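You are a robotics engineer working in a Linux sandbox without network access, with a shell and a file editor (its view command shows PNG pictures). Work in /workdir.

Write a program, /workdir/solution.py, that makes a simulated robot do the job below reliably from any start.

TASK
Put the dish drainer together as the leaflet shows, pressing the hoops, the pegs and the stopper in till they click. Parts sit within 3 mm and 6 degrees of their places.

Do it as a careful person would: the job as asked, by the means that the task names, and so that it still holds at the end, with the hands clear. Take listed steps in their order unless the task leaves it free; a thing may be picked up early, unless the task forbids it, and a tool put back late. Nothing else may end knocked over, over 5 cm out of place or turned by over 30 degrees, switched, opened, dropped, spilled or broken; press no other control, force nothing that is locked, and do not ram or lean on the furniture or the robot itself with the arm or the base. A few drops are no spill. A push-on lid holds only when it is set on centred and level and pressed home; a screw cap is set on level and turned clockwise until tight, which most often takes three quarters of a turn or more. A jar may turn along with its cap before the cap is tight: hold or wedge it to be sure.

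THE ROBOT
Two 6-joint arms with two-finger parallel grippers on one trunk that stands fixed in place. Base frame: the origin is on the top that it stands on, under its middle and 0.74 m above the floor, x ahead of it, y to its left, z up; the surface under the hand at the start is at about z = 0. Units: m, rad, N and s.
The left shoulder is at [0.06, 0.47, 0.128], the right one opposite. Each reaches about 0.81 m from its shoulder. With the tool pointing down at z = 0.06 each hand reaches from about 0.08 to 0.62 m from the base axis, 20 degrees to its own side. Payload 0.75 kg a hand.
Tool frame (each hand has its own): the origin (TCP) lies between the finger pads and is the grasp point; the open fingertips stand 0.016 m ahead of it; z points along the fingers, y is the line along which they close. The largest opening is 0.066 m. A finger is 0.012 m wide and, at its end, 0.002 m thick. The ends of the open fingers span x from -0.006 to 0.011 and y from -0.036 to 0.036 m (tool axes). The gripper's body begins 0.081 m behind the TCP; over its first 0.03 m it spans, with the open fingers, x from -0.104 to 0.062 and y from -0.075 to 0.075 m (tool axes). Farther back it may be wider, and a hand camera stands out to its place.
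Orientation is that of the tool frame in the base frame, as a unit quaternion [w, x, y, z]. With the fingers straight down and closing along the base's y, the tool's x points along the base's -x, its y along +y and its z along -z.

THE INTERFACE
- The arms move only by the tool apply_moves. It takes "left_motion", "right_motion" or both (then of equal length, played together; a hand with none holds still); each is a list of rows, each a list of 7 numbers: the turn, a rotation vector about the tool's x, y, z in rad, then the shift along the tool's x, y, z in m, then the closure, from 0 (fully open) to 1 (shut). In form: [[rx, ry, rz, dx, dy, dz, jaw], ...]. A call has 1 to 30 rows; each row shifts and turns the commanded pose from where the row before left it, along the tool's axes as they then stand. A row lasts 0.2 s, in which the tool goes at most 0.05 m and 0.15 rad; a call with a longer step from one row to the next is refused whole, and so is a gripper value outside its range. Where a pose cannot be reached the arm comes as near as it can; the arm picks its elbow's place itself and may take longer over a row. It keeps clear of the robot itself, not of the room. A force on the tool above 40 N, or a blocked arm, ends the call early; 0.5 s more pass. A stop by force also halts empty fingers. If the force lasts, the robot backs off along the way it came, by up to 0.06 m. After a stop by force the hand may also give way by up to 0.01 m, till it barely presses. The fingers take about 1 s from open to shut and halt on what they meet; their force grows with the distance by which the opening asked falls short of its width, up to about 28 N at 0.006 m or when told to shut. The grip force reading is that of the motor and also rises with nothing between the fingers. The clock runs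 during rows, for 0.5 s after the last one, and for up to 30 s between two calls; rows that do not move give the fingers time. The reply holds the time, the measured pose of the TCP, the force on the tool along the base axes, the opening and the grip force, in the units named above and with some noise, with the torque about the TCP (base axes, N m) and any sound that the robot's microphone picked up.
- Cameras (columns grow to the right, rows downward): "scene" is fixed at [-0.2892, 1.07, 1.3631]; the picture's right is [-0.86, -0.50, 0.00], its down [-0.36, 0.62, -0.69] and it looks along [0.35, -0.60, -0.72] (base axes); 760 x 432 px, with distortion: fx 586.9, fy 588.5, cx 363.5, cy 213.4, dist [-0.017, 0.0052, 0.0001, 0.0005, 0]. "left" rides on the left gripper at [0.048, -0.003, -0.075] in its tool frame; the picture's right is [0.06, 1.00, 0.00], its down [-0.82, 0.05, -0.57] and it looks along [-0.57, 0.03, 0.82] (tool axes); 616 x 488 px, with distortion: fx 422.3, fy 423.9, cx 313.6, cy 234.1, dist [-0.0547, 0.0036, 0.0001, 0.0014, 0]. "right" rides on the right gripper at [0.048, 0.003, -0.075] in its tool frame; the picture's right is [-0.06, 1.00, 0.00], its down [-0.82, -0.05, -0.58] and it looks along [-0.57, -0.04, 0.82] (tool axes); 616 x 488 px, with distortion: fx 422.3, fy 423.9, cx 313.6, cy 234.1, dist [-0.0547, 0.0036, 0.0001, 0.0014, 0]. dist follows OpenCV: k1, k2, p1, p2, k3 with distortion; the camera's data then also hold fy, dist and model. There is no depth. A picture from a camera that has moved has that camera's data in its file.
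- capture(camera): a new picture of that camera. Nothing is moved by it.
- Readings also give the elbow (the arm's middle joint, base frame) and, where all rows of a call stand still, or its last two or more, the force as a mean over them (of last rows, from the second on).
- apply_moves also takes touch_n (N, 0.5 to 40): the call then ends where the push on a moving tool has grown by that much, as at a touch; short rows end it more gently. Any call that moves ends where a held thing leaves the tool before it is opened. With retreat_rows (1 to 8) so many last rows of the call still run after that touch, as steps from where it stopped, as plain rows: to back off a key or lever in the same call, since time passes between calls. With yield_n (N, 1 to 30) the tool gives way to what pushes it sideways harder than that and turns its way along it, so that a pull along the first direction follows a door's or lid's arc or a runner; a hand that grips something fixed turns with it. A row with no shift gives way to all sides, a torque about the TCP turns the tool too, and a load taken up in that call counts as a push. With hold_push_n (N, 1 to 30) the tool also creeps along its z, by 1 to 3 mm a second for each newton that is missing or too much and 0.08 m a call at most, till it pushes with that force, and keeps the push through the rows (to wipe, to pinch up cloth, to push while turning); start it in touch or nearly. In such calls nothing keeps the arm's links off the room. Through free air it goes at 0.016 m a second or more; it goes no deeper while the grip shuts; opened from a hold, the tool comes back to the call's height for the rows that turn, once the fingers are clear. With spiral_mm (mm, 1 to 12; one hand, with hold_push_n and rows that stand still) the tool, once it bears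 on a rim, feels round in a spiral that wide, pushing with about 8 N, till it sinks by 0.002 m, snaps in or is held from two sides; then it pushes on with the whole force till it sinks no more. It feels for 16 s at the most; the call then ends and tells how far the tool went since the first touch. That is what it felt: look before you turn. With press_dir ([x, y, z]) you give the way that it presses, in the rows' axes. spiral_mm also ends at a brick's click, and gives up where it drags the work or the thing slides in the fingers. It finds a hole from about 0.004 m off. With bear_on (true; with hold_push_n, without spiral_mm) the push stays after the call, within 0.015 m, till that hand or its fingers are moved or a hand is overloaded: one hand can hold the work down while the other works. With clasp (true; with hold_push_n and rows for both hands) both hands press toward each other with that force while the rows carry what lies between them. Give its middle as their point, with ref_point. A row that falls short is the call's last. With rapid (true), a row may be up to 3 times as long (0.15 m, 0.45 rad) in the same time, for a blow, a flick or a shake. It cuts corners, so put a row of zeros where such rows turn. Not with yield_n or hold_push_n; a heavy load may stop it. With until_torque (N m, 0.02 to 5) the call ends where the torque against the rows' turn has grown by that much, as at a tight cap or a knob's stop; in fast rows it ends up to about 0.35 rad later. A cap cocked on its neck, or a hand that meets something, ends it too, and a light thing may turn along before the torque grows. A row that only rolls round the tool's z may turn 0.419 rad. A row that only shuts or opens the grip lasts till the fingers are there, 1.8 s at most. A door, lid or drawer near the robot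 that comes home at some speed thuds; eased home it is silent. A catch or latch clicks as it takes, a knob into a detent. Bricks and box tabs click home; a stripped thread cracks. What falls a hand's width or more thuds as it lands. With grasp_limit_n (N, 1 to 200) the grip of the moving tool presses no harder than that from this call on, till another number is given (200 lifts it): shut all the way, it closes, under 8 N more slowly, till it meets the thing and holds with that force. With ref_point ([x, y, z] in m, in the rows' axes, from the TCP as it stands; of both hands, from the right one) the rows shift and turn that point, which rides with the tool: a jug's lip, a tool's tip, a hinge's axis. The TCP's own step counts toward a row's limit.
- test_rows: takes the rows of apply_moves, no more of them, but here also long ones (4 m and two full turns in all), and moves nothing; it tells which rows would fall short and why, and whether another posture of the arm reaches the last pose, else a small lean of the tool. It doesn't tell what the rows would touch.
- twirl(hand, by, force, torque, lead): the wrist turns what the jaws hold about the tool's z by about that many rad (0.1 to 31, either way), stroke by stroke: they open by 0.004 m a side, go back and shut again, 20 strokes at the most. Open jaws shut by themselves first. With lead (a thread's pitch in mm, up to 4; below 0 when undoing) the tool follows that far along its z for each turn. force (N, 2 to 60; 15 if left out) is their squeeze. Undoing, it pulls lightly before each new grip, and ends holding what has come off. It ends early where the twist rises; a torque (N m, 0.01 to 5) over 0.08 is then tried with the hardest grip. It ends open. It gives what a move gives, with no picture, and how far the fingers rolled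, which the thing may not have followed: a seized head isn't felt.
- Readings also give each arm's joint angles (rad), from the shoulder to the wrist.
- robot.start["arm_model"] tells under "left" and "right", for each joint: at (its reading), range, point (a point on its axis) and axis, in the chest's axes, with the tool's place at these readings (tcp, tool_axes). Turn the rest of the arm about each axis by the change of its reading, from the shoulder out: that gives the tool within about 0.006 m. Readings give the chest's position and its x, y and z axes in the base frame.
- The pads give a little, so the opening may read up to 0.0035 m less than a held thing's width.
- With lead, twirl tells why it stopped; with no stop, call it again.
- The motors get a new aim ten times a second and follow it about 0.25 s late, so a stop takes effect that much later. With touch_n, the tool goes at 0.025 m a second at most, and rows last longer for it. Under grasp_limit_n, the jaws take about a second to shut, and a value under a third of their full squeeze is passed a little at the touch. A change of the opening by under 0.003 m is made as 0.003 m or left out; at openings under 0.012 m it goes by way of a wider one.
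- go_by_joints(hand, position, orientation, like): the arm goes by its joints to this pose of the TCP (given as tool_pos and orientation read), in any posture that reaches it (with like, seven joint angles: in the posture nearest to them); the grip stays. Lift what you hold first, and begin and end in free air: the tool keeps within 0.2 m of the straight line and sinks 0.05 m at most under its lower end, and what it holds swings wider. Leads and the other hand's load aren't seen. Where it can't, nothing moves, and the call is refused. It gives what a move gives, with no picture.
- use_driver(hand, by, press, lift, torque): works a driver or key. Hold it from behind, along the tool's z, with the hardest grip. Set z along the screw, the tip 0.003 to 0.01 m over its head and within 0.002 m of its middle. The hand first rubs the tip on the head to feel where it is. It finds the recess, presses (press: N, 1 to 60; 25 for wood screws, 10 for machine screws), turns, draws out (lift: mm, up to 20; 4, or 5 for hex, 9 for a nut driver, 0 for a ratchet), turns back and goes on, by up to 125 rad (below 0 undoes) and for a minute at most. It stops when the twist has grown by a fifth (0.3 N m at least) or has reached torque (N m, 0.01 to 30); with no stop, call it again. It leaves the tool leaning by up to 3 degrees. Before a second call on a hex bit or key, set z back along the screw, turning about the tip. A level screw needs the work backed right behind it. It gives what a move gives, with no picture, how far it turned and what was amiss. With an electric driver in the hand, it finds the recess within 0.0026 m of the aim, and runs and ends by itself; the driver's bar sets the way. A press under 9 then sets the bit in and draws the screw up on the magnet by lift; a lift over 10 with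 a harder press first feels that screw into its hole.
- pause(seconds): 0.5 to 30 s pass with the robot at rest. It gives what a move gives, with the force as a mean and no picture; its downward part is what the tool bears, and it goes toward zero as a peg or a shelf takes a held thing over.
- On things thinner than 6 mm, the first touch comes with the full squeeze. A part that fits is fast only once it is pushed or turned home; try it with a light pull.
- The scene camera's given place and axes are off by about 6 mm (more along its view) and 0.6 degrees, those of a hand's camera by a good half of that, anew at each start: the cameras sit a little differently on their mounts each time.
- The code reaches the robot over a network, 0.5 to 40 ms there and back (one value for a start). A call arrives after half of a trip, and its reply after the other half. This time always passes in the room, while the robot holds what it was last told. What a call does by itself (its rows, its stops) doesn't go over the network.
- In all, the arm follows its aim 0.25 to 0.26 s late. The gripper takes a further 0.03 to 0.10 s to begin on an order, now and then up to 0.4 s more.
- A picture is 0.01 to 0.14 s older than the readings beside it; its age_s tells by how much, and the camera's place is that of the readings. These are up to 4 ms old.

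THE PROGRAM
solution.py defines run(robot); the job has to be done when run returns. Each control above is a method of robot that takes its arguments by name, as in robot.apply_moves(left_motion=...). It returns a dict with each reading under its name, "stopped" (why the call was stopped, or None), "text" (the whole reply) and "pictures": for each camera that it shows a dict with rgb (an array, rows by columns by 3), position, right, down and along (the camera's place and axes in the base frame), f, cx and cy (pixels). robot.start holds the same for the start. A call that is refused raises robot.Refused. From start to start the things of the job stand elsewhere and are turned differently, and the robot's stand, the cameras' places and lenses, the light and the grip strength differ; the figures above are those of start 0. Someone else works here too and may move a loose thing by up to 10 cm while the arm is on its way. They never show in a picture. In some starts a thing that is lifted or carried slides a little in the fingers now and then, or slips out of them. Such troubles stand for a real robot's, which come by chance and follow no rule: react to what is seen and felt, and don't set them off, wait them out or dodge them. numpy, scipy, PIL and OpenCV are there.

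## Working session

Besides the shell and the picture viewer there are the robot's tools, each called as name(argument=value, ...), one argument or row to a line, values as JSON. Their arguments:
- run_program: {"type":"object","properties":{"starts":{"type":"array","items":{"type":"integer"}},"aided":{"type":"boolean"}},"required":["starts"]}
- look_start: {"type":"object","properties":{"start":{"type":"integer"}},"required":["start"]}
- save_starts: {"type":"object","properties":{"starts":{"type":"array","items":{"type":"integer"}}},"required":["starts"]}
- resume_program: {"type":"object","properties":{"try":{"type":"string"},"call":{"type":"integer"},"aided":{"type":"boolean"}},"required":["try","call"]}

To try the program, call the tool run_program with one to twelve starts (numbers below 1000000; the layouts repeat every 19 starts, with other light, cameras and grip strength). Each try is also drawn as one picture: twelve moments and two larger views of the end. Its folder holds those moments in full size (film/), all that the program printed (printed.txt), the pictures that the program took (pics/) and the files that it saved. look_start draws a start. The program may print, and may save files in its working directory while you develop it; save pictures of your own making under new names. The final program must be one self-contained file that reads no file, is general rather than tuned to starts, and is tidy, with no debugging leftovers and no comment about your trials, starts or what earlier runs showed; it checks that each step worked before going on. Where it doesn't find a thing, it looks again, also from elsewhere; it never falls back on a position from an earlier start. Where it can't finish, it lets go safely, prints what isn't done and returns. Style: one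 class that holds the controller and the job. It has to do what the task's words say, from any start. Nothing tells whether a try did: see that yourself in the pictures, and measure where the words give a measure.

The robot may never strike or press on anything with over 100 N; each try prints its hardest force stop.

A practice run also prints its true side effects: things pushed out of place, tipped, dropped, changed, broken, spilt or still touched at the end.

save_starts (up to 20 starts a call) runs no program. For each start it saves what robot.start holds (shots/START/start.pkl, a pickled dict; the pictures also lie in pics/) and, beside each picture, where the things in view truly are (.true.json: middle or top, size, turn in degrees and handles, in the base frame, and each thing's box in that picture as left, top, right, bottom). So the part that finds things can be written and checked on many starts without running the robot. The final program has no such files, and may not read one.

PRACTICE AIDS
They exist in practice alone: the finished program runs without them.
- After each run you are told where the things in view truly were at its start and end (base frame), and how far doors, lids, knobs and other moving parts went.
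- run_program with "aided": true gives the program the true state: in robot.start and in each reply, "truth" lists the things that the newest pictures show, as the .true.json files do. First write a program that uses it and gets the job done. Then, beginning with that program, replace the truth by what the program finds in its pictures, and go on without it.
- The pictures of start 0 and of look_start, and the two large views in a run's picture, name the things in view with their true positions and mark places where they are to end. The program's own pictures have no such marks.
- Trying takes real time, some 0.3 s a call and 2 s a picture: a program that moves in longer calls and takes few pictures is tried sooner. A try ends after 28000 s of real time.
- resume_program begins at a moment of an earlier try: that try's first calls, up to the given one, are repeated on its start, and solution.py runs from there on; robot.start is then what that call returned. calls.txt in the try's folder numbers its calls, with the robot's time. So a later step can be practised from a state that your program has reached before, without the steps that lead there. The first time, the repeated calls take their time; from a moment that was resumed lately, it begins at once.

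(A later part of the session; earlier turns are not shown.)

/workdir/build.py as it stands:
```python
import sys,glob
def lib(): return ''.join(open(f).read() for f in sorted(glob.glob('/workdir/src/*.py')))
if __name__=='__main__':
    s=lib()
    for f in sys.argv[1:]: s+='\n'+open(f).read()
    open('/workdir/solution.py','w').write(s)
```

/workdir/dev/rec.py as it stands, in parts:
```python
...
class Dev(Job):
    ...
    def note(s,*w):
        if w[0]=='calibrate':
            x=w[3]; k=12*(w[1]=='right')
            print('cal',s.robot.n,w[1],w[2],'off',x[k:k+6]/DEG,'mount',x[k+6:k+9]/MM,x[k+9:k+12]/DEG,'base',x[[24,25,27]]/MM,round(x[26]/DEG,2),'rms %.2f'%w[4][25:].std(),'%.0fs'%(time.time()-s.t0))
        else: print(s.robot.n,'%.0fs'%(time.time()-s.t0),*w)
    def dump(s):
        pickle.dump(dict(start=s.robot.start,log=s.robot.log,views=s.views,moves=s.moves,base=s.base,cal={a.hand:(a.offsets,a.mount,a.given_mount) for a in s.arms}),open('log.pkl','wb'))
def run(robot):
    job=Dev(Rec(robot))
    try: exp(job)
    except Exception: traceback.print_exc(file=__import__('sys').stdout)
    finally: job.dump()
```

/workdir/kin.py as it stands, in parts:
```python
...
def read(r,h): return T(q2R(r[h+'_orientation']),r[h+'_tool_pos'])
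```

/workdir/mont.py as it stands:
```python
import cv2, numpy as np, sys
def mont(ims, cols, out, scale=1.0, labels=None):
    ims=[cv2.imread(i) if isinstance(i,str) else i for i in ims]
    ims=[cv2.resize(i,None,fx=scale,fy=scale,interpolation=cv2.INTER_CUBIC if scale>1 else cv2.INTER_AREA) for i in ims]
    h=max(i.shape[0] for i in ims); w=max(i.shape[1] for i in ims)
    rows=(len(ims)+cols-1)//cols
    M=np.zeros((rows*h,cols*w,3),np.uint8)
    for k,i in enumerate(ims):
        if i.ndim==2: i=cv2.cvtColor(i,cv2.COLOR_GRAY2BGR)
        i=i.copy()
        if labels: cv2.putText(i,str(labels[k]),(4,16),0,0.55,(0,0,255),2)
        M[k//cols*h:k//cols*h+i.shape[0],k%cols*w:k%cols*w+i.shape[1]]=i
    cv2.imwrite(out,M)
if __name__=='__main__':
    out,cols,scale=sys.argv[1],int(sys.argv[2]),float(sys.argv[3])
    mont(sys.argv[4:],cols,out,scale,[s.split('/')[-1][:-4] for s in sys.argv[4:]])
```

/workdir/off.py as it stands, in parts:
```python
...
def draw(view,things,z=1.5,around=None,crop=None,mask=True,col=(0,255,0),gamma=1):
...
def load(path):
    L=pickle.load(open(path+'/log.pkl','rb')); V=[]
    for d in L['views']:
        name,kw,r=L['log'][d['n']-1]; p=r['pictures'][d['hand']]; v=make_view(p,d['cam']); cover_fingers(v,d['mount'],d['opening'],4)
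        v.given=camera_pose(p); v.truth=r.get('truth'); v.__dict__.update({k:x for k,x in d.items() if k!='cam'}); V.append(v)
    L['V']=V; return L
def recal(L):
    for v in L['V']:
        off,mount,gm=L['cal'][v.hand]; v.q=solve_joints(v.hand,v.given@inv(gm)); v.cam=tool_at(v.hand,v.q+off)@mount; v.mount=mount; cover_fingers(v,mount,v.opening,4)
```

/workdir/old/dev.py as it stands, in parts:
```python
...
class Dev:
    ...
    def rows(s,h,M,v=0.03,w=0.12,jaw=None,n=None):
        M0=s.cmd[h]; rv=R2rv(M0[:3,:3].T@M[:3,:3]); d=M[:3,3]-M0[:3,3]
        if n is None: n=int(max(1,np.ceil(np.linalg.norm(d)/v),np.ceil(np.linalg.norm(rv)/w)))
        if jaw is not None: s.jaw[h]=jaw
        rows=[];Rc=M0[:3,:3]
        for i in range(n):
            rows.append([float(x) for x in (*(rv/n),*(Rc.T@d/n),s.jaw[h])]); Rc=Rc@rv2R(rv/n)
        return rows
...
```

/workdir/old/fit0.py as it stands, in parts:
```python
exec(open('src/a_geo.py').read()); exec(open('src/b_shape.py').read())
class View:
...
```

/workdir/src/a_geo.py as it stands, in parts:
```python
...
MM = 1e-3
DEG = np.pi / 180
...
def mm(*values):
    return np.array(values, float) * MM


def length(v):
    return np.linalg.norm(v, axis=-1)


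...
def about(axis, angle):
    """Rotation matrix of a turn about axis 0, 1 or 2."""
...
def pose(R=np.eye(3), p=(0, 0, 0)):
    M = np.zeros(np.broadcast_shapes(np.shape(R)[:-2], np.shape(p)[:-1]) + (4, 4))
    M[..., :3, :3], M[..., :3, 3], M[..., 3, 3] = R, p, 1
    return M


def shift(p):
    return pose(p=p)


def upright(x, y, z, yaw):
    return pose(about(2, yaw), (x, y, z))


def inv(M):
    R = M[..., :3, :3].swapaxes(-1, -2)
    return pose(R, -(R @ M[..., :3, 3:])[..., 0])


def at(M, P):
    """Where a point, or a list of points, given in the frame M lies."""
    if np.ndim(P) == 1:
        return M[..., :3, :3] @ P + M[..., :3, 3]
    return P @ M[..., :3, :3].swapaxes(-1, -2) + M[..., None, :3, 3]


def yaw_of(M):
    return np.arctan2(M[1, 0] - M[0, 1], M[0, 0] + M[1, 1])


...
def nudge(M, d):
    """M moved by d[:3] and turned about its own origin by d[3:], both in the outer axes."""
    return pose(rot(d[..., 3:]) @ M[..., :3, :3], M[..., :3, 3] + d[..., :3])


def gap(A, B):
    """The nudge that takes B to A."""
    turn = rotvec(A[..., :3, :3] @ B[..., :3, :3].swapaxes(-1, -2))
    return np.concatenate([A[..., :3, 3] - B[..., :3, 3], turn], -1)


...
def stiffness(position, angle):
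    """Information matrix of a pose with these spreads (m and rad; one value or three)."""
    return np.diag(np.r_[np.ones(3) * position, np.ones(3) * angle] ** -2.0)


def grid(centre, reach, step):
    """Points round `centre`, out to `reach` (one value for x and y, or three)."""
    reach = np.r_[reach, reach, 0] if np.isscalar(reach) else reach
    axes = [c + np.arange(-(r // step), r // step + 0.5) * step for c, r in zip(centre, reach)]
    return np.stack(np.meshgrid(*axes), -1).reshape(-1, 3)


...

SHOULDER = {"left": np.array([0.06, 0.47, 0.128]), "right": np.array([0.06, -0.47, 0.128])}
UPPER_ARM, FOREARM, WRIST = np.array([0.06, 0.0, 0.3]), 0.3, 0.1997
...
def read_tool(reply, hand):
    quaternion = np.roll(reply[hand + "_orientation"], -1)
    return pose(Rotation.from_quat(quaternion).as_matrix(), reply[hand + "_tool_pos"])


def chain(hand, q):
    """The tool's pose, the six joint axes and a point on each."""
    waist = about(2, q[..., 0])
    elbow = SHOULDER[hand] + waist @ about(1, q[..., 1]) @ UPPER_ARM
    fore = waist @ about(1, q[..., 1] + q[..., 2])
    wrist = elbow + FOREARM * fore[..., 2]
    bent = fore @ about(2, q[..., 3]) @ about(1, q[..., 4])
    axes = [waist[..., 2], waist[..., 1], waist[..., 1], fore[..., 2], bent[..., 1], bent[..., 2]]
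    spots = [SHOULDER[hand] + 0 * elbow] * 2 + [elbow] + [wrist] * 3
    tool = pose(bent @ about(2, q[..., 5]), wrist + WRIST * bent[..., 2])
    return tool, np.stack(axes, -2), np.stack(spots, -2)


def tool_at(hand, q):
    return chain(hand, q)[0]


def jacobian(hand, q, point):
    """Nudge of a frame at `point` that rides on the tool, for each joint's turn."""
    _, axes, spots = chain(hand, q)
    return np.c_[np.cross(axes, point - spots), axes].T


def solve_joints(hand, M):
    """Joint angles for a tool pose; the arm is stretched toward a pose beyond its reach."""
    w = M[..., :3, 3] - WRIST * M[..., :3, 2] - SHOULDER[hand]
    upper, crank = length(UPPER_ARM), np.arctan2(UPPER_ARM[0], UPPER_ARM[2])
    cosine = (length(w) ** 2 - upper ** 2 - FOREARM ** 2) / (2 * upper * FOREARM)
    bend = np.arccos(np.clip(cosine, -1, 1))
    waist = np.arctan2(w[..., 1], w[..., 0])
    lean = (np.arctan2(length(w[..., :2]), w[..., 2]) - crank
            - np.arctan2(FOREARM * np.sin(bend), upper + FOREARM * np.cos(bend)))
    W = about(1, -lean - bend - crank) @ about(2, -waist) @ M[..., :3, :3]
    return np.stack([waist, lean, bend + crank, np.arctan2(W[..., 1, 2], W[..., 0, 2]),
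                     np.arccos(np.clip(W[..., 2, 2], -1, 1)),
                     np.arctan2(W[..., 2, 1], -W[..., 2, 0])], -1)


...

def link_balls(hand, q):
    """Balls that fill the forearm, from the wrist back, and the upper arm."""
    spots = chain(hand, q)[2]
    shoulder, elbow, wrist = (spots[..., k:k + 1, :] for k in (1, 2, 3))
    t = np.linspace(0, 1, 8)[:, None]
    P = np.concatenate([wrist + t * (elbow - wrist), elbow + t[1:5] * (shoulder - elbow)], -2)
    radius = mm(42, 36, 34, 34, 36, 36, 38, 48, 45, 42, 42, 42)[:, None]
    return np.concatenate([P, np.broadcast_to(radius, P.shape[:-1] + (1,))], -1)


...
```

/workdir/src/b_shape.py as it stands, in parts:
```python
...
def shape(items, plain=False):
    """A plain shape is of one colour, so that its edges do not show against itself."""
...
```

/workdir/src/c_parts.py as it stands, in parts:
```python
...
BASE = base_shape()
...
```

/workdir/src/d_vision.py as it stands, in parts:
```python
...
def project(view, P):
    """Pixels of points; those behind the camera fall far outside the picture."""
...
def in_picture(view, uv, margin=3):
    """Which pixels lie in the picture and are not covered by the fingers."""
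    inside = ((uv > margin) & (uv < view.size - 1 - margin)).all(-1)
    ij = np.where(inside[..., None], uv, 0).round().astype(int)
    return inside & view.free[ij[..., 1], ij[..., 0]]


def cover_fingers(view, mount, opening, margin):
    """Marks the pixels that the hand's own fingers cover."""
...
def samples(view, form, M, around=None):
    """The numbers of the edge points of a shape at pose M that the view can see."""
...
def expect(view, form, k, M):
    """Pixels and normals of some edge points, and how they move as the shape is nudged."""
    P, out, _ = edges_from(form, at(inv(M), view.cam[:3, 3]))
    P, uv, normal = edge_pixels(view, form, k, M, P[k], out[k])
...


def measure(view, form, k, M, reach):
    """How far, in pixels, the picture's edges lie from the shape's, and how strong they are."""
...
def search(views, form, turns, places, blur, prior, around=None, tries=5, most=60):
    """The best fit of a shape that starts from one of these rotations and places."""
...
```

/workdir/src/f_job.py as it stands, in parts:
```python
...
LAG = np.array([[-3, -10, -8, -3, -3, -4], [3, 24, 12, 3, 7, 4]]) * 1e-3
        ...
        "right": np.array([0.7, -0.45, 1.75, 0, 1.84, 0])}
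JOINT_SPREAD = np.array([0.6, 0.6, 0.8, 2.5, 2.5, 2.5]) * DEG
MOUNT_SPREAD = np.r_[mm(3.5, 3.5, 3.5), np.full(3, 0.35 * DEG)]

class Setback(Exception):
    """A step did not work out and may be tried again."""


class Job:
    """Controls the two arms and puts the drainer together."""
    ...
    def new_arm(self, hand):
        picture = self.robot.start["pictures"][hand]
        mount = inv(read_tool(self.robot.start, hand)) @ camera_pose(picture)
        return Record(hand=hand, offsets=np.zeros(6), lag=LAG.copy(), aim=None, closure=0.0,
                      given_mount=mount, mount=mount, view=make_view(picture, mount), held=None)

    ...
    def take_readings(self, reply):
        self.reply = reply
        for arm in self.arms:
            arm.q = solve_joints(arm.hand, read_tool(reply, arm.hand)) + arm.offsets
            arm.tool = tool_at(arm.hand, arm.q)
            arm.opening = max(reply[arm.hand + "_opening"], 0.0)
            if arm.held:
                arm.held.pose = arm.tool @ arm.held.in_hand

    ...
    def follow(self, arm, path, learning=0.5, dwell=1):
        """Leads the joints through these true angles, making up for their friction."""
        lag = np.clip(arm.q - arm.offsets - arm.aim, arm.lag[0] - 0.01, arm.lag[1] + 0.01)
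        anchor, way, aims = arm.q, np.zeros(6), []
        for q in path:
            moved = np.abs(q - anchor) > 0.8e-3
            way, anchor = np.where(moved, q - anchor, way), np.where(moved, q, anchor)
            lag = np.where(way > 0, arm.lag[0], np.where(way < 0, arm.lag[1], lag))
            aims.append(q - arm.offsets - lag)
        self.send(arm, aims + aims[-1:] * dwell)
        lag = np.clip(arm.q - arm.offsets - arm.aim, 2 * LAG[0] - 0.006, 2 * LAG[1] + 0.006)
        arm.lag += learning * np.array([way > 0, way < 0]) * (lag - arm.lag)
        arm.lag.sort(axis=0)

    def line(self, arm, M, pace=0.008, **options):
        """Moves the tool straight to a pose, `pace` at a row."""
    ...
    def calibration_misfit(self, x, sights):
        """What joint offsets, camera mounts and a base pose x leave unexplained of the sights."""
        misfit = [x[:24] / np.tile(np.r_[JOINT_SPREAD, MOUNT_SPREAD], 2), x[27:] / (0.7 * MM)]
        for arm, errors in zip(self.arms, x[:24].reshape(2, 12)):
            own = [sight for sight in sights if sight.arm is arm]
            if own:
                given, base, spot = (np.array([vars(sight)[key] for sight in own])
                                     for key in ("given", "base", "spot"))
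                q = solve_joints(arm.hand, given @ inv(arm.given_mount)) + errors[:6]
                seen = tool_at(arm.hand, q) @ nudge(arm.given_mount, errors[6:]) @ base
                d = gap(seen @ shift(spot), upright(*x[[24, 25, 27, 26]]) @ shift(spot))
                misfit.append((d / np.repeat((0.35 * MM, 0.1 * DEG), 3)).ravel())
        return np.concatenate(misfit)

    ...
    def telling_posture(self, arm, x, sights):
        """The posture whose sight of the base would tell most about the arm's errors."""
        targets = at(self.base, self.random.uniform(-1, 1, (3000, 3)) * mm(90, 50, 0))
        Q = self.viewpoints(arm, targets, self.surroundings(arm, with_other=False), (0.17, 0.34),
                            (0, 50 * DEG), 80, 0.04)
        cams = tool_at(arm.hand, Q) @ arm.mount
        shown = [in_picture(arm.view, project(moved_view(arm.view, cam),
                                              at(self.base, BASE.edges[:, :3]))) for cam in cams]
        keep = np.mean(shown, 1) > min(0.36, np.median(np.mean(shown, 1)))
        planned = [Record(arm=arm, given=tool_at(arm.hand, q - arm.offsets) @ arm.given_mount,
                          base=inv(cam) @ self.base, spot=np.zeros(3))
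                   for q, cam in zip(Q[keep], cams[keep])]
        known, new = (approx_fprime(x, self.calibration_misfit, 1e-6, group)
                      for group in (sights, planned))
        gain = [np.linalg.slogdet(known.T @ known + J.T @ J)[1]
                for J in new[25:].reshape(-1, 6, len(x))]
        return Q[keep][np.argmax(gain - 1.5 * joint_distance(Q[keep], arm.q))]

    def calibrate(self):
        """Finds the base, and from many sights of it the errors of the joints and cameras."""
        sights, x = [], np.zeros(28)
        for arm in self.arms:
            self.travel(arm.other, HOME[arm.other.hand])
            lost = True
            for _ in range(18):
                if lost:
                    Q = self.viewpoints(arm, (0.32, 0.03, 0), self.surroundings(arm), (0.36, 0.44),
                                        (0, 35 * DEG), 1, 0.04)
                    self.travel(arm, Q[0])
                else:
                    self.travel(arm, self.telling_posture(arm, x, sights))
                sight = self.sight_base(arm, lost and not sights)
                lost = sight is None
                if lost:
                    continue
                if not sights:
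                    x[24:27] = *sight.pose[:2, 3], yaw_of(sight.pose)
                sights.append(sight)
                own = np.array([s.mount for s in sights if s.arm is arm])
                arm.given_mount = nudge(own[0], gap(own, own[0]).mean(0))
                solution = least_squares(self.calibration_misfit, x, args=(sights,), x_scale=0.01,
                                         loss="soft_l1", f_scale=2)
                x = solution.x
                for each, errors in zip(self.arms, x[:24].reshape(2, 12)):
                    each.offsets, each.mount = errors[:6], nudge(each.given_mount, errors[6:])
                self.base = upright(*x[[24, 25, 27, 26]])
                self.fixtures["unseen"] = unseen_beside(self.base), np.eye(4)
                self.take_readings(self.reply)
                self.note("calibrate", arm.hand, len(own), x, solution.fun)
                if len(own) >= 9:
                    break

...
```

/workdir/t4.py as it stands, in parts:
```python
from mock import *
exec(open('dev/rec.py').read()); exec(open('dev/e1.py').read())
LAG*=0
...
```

```bash
cd /workdir; python3 - <<'E'
import re
s=open('src/a_geo.py').read()
s=s.replace('''SHOULDER = {"left": np.array([0.06, 0.47, 0.128]), "right": np.array([0.06, -0.47, 0.128])}''','''SHOULDER = {"left": shift((0.06, 0.47, 0.128)), "right": shift((0.06, -0.47, 0.128))}''')
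s=s.replace('def chain(hand, q):\n    """The tool\'s pose, the six joint axes and a point on each."""\n    waist = about(2, q[..., 0])\n    elbow = SHOULDER[hand] + waist',
'def chain(root, q):\n    """The tool\'s pose, the six joint axes and a point on each; `root` is the shoulder\'s pose."""\n    waist = root[:3, :3] @ about(2, q[..., 0])\n    elbow = root[:3, 3] + waist')
s=s.replace('spots = [SHOULDER[hand] + 0 * elbow]','spots = [root[:3, 3] + 0 * elbow]')
s=s.replace('    w = M[..., :3, 3] - WRIST * M[..., :3, 2] - SHOULDER[hand]\n','    M = inv(root) @ M\n    w = M[..., :3, 3] - WRIST * M[..., :3, 2]\n')
for f in('tool_at','chain','jacobian','solve_joints','link_balls'): s=s.replace(f+'(hand,',f+'(root,')
open('src/a_geo.py','w').write(s)
s=open('src/f_job.py').read()
for f in('tool_at','chain','jacobian','solve_joints','link_balls'): s=s.replace(f+'(arm.hand,',f+'(arm.root,')
s=s.replace('solve_joints(arm.root, read_tool(','solve_joints(arm.given_root, read_tool(')
s=s.replace('M = tool_at(arm.root, aim)','M = tool_at(arm.given_root, aim)').replace('gap(tool_at(arm.root, aims[1:]), tool_at(arm.root, aims[:-1]))','gap(tool_at(arm.root, aims[1:]), tool_at(arm.root, aims[:-1]))').replace('poses = tool_at(arm.root, aims)','poses = tool_at(arm.given_root, aims)')
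s=s.replace('solve_joints(arm.root, given @ inv','solve_joints(arm.given_root, given @ inv')
s=s.replace('given=tool_at(arm.root, q - arm.offsets)','given=tool_at(arm.given_root, q - arm.offsets)')
s=s.replace('''                      given_mount=mount, mount=mount, view''','''                      given_root=SHOULDER[hand], root=SHOULDER[hand],
                      given_mount=mount, mount=mount, view''')
a=s.index('JOINT_SPREAD ='); b=s.index('class Setback')
s=s[:a]+'''# How far off the joints' zeros, the camera's mount and the shoulder's place may be.
ERROR_SPREAD = np.r_[np.array([0.6, 0.6, 0.8, 2.5, 2.5, 2.5]) * DEG,
                     mm(3.5, 3.5, 3.5), np.full(3, 0.35 * DEG), mm(4, 4, 2), np.full(3, 0.3 * DEG)]


'''+s[b:]
s=s.replace('[x[:24] / np.tile(np.r_[JOINT_SPREAD, MOUNT_SPREAD], 2), x[27:] / (0.7 * MM)]','[x[3:] / np.tile(ERROR_SPREAD, 2)]')
s=s.replace('x[:24].reshape(2, 12)','x[3:].reshape(2, 18)').replace('upright(*x[[24, 25, 27, 26]])','upright(x[0], x[1], 0, x[2])').replace('x[24:27] =','x[:3] =').replace('np.zeros(28)','np.zeros(39)').replace('new[25:]','new[36:]')
s=s.replace('seen = tool_at(arm.root, q) @ nudge(arm.given_mount, errors[6:]) @ base','seen = (tool_at(nudge(arm.given_root, errors[12:]), q)\n                        @ nudge(arm.given_mount, errors[6:12]) @ base)')
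s=s.replace('''each.offsets, each.mount = errors[:6], nudge(each.given_mount, errors[6:])''','''each.offsets, each.mount = errors[:6], nudge(each.given_mount, errors[6:12])
                    each.root = nudge(each.given_root, errors[12:])''')
s=s.replace('(0.35 * MM, 0.1 * DEG)','(0.3 * MM, 0.09 * DEG)')
s=s.replace('2 * LAG[0] - 0.006, 2 * LAG[1] + 0.006','2 * LAG[0] - 0.006, 2.5 * LAG[1] + 0.006')
open('src/f_job.py','w').write(s)
s=open('dev/rec.py').read()
s=s.replace('''x=w[3]; k=12*(w[1]=='right')''','''x=w[3]; k=3+18*(w[1]=='right')''').replace("'base',x[[24,25,27]]/MM,round(x[26]/DEG,2),'rms %.2f'%w[4][25:].std()","'root',x[k+12:k+15]/MM,'base',x[:2]/MM,round(x[2]/DEG,2),'rms %.2f'%w[4][36:].std()").replace('(a.offsets,a.mount,a.given_mount)','(a.offsets,a.mount,a.given_mount,a.root)')
open('dev/rec.py','w').write(s)
s=open('off.py').read()
s=s[:s.index('def recal')]+'''def recal(L):
    for v in L['V']:
        off,mount,gm,root=L['cal'][v.hand]; v.q=solve_joints(SHOULDER[v.hand],v.given@inv(gm)); v.cam=tool_at(root,v.q+off)@mount; v.mount=mount; cover_fingers(v,mount,v.opening,4)
'''
open('off.py','w').write(s)
E
cat > an2.py <<'E'
from mock import *
for run in('runs/004_start0','runs/004_start6'):
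    L=load(run); job=Job(Record(start=L['start']))
    for a in job.arms: a.given_mount=L['cal'][a.hand][2]
    S=[]
    for v in L['V']:
        if v.tag: continue
        off,mount,gm=L['cal'][v.hand][:3]
        if len(L['cal'][v.hand])==3: v.cam=tool_at(SHOULDER[v.hand],solve_joints(SHOULDER[v.hand],v.given@inv(gm))+off)@mount
        f=search([v],BASE,L['base'][None,:3,:3],grid(L['base'][:3,3],.03,.004),6,stiffness(.02,.05)); S.append(Record(arm=job.arms[v.hand=='right'],given=v.given,base=inv(v.cam)@f.pose,spot=BASE.edges[samples(v,BASE,f.pose),:3].mean(0)))
    x=np.zeros(39); x[:3]=*L['base'][:2,3],yaw_of(L['base']); r=least_squares(job.calibration_misfit,x,args=(S,),x_scale=.01,loss='soft_l1',f_scale=2); x=r.x; print(x[:3],r.fun[36:].std())
    raw=pickle.load(open(run+'/log.pkl','rb'))
    raw['cal']={a.hand:(e[:6],nudge(a.given_mount,e[6:12]),a.given_mount,nudge(a.given_root,e[12:])) for a,e in zip(job.arms,x[3:].reshape(2,18))}; raw['base']=upright(x[0],x[1],0,x[2])
    pickle.dump(raw,open(run+'/log.pkl','wb'))
    ims=[v.rgb[:,:,::-1] for v in L['V'] if v.tag in('tray',)]
    if run[-1]=='0': mont(ims,4,'v/a.png',0.78,range(99))
    else: mont([v.rgb[:,:,::-1] for v in L['V'] if v.tag in('rack','leaflet')],5,'v/b.png',0.55,range(99))
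E
python3 an2.py
```

```text
[ 0.38  0.07 -1.62] 1.0353233881644899
[0.26 0.07 1.44] 0.7036395167866182
```

View /workdir/v/a.png

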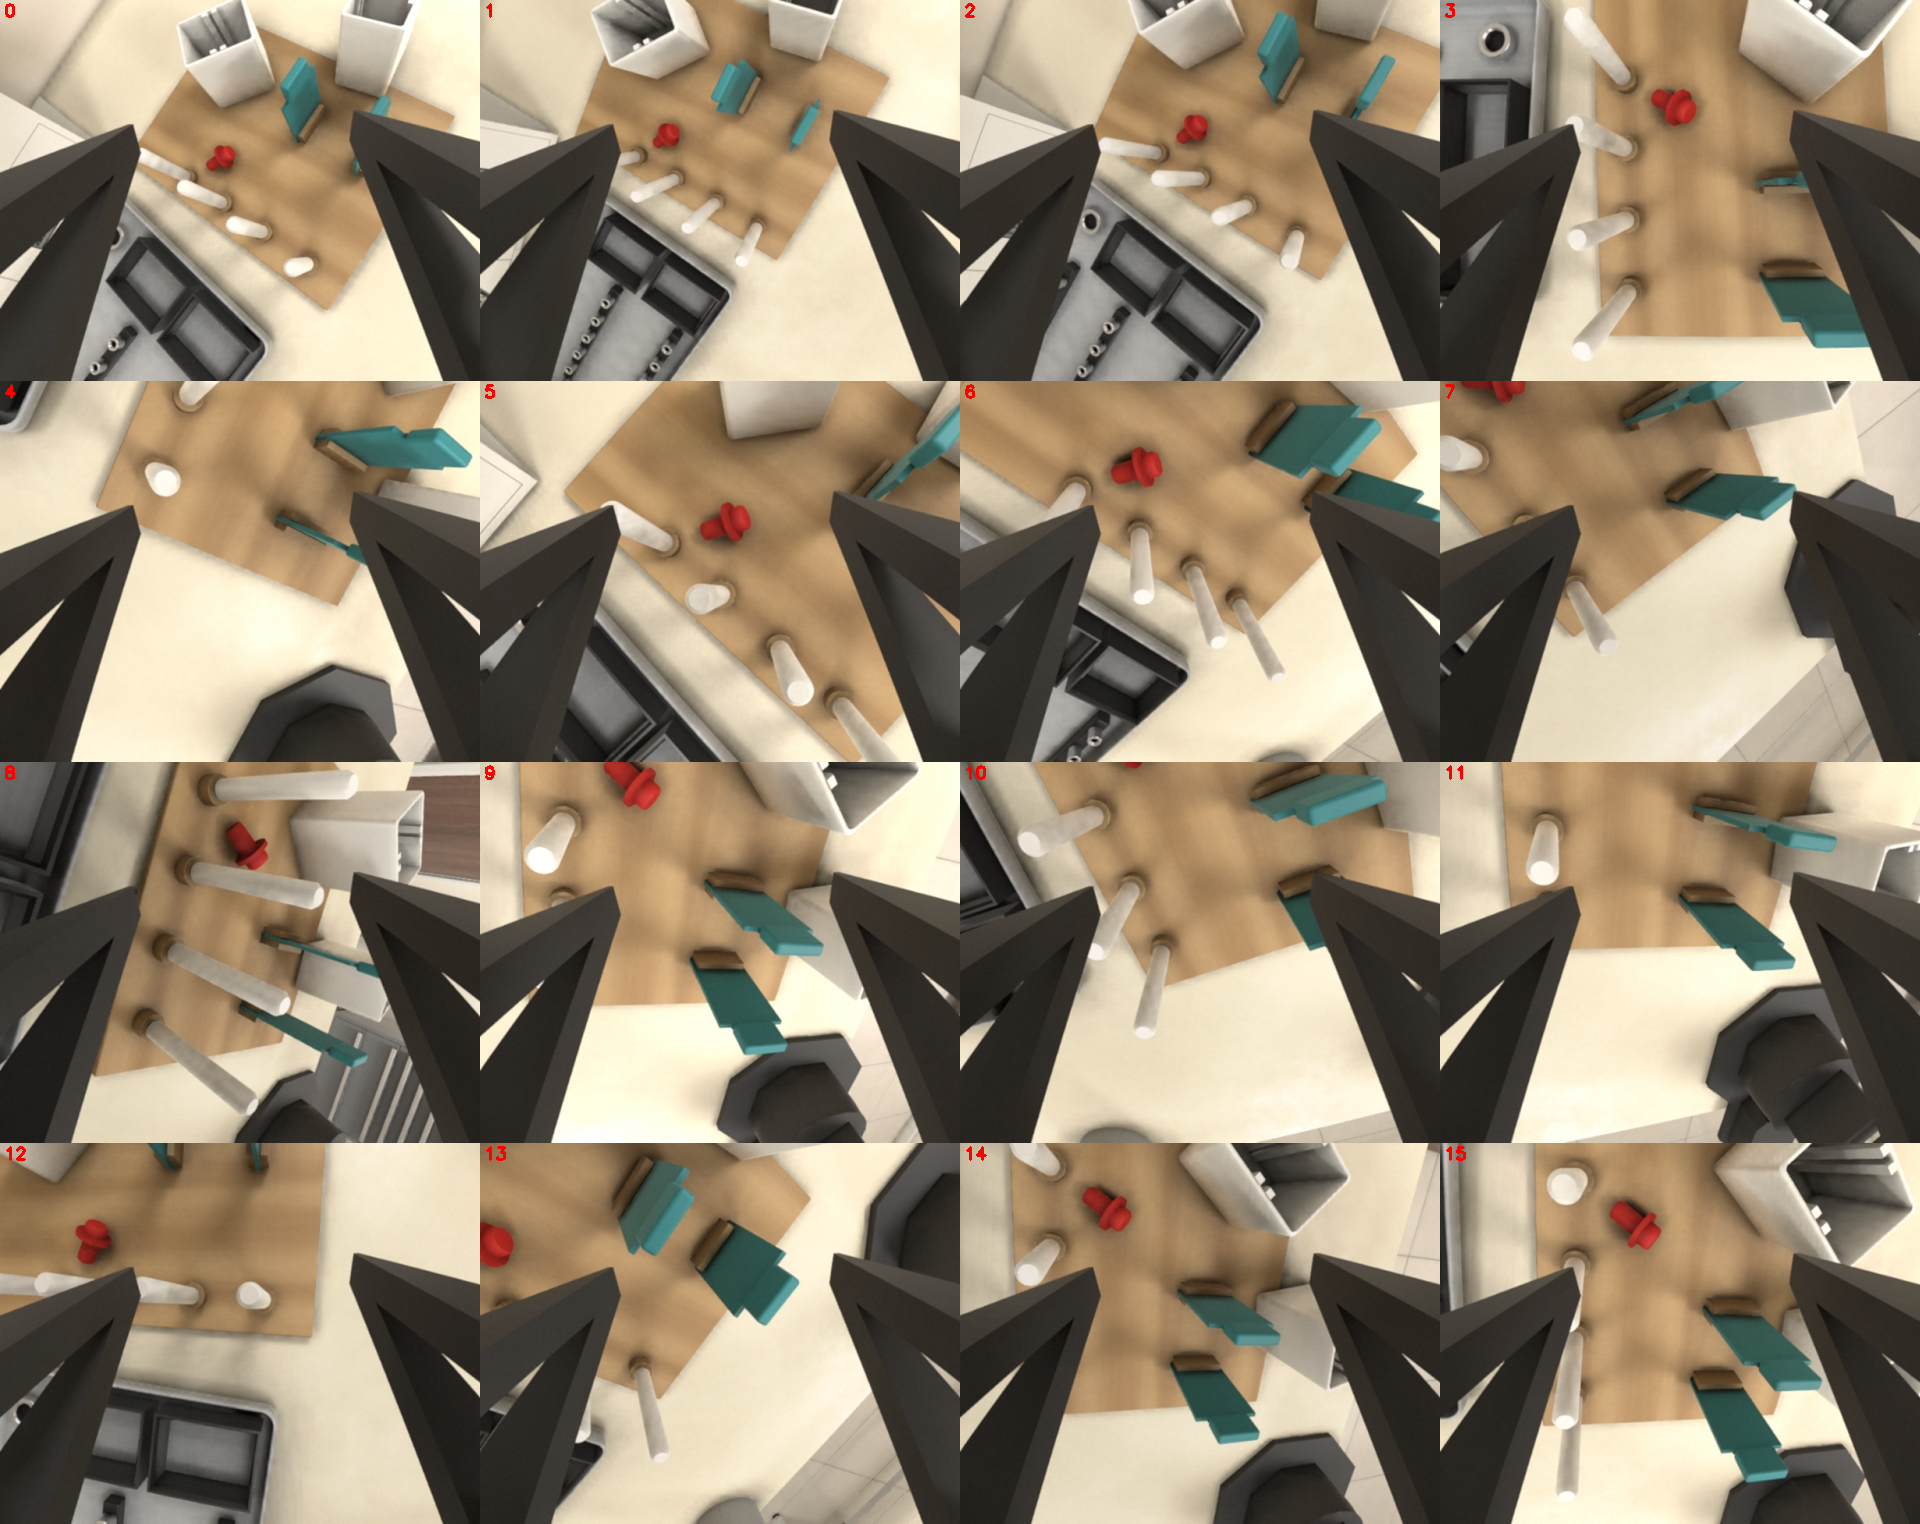

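View /workdir/v/b.png

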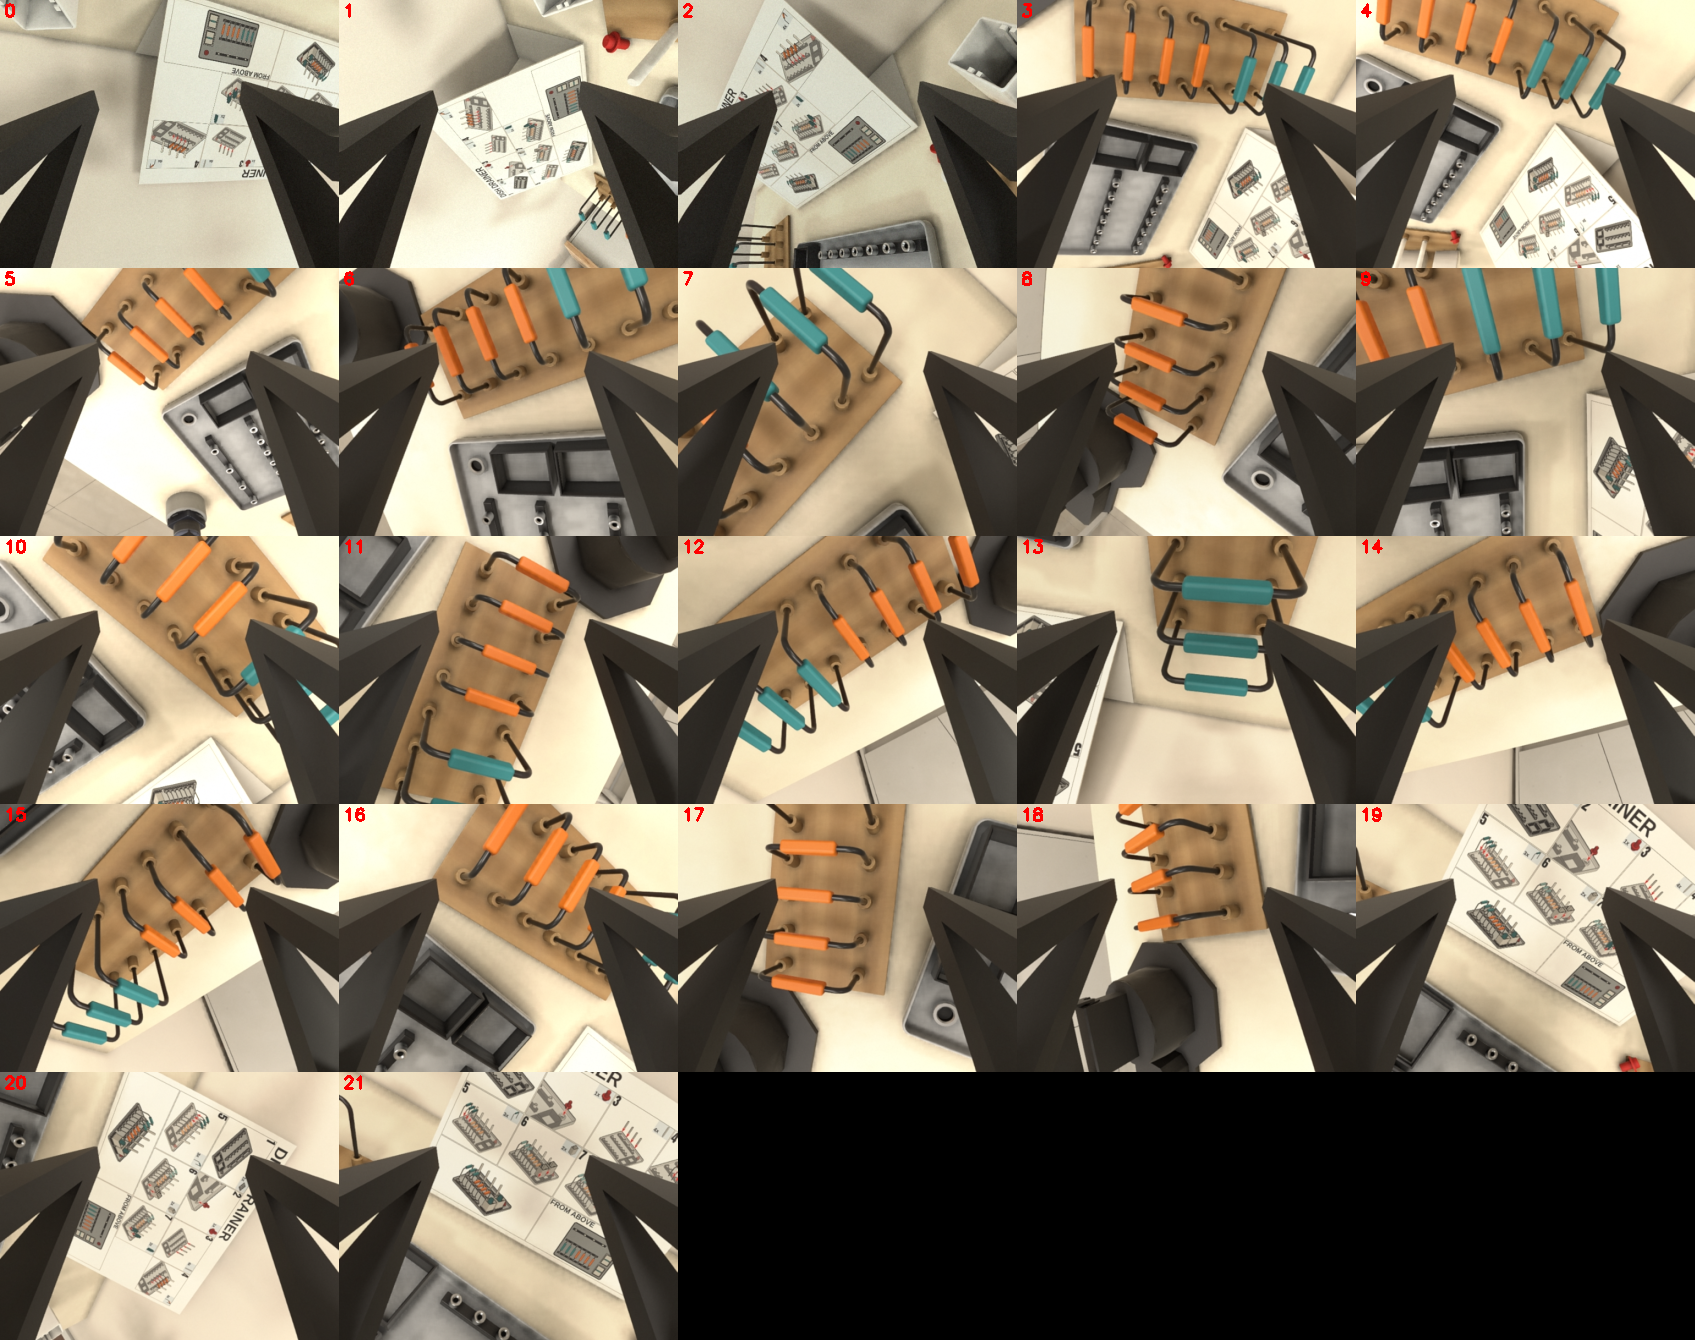

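```bash
cd /workdir; cat > pf.py <<'E'
from off import *
def truth_of(L):
    T={}
    for name,kw,r in L['log']:
        for t in r.get('truth') or []: T[(t['name'],tuple(t['centre']))]=t
    return list(T.values())
def world(L):
    t=[t for t in truth_of(L) if 'base' in t['name']][0]; return L['base']@inv(upright(*t['centre'][:2],0,t['yaw']*DEG))
def ortho(v,M,ax,rng,res=0.25,gamma=.8,step=10):
    a=np.arange(rng[0],rng[1],res); b=np.arange(rng[3],rng[2],-res); A,B=np.meshgrid(a,b); P=np.zeros(A.shape+(3,)); P[...,ax[0]]=A*MM; P[...,ax[1]]=B*MM
    uv=project(v,at(M,P.reshape(-1,3))).reshape(A.shape+(2,)).astype(np.float32); im=cv2.remap(v.rgb,uv,None,cv2.INTER_CUBIC)[:,:,::-1]; im=(255*(im/255.)**gamma).astype(np.uint8).copy(); ov=im.copy()
    for t in range(-400,400,step):
        x=int((t-rng[0])/res); cv2.line(ov,(x,0),(x,2000),(255,0,0),1); cv2.putText(im,str(t),(x+1,im.shape[0]-3),0,.35,(0,0,255)); y=int((rng[3]-t)/res); cv2.line(ov,(0,y),(2000,y),(255,0,0),1); cv2.putText(im,str(t),(1,y-1),0,.35,(0,0,255))
    return cv2.addWeighted(im,.75,ov,.25,0)
def pfit(items,builder,g,fixed=(),sched=(8,8,6,5,4,3,3,2,2,2),pinfo=None,prior=3,quiet=False):
    """items: list of [views, M, around]"""
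    names=[k for k in g if k not in fixed]; g=dict(g); pinfo=stiffness(.005,.05) if pinfo is None else pinfo; M0=[it[1] for it in items]
    for reach in sched:
        S=builder(Record(**g)); Sd=[builder(Record(**{**g,k:g[k]+.01})) for k in names]; rows=[]; n=len(items); N=6*n+len(names)
        for i,(V,M,around) in enumerate(items):
            for v in V:
                k=samples(v,S,M,around)
                if not len(k): continue
                uv,nm,_=expect(v,S,k,M); d,st,J=measure(v,S,k,M,reach); A=np.zeros((len(k),N)); A[:,6*i:6*i+6]=J
                for j,s in enumerate(Sd): A[:,6*n+j]=np.sum((expect(v,s,k,M)[0]-uv)*nm,1)/.01*(st>0)
                rows.append((d,st,A))
        d,st,A=(np.concatenate(c) for c in zip(*rows)); x=np.zeros(N); P=np.zeros((N,N)); b=np.zeros(N)
        for i in range(n): P[6*i:6*i+6,6*i:6*i+6]=pinfo; b[6*i:6*i+6]=pinfo@gap(M0[i],items[i][1])
        P[6*n:,6*n:]=np.eye(len(names))/prior**2
        for c in(.8,.5,.3,.3):
            w=np.minimum(st/10,1)**2/(1+((d-A@x)/(c*reach))**2)**2; H=A.T@(A*w[:,None])+P; x=np.linalg.solve(H,A.T@(w*d)+b)
        for i in range(n): items[i][1]=nudge(items[i][1],x[6*i:6*i+6])
        for k,y in zip(names,x[6*n:]): g[k]+=y
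    r=d-A@x; ok=(st>2.5)&(abs(r)<1); sd=dict(zip(names,np.sqrt(np.diag(np.linalg.inv(H)))[6*n:]))
    if not quiet: print('inl %.2f n %d sd %.2f'%(ok.mean(),len(ok),r[ok].std()),' '.join('%s=%.2f'%(k,g[k])+('(%.2f)'%sd[k] if k in sd and sd[k]>.15 else '') for k in g))
    return g
def crops(V,form,M,size=170,z=2.5,n=8,around=None,gamma=.8):
    c=[(len(samples(v,form,M,around))/length(v.cam[:3,3]-M[:3,3])**.7,i) for i,v in enumerate(V)]; out=[]
    for _,i in sorted(c,reverse=True)[:n]:
        u=project(V[i],M[:3,3]); out.append(draw(V[i],[(form,M)],z,around,(u[0]-size/2,u[1]-size/2,size,size),False,gamma=gamma))
    return out
E
cat > an3.py <<'E'
from pf import *
ims=[]
for run in('runs/004_start0','runs/004_start6'):
    L=load(run); recal(L); W=world(L); T=truth_of(L)
    for t in T:
        if 'stop' in t['name'] or 'holder' in t['name']: print(t)
    V=[v for v in L['V'] if v.tag in('tray','rack')]
    for key,ax,rng in(('low',(1,2),(-60,60,-50,50)),('divider',(0,2),(-40,40,-65,65)),('peg',(0,2),(-20,20,-65,65))):
        C=[]
        for t in T:
            if key not in t['name']: continue
            M=W@upright(*t['centre'],t['yaw']*DEG)
            for v in V:
                e=at(inv(M),v.cam[:3,3]); 
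                if key=='peg': M=M@pose(about(2,np.arctan2(e[1],e[0])+np.pi/2)); e=at(inv(M),v.cam[:3,3])
                P=np.zeros((9,3)); P[:,ax[0]]=np.repeat(np.linspace(rng[0],rng[1],3),3)*.7e-3; P[:,2]=np.tile(np.linspace(rng[2],rng[3],3),3)*.85e-3
                C.append((in_picture(v,project(v,at(M,P))).mean()**2*abs(e[1-ax[0]])/length(e)**2,v,M))
        C.sort(key=lambda c:-c[0]); ims.append(ortho(C[0][1],C[0][2],ax,rng,.22))
mont(ims,3,'v/a.png')
E
python3 an3.py
```

```text
{'name': 'cutlery holder', 'centre': [0.324, -0.41, 0.054], 'size': [0.054, 0.072, 0.095], 'yaw': 9.0, 'tilt': 10, 'foot_top_z': [0.0, 0.107]}
{'name': 'cutlery holder', 'centre': [0.445, -0.321, 0.057], 'size': [0.054, 0.072, 0.095], 'yaw': 139.0, 'tilt': 0, 'foot_top_z': [0.009, 0.104]}
{'name': 'cutlery holder', 'centre': [0.452, -0.297, 0.057], 'size': [0.054, 0.072, 0.095], 'yaw': 112.0, 'tilt': 0, 'foot_top_z': [0.009, 0.104]}
{'name': 'cutlery holder', 'centre': [0.358, -0.327, 0.057], 'size': [0.054, 0.072, 0.095], 'yaw': 110.0, 'tilt': 0, 'foot_top_z': [0.009, 0.104]}
```

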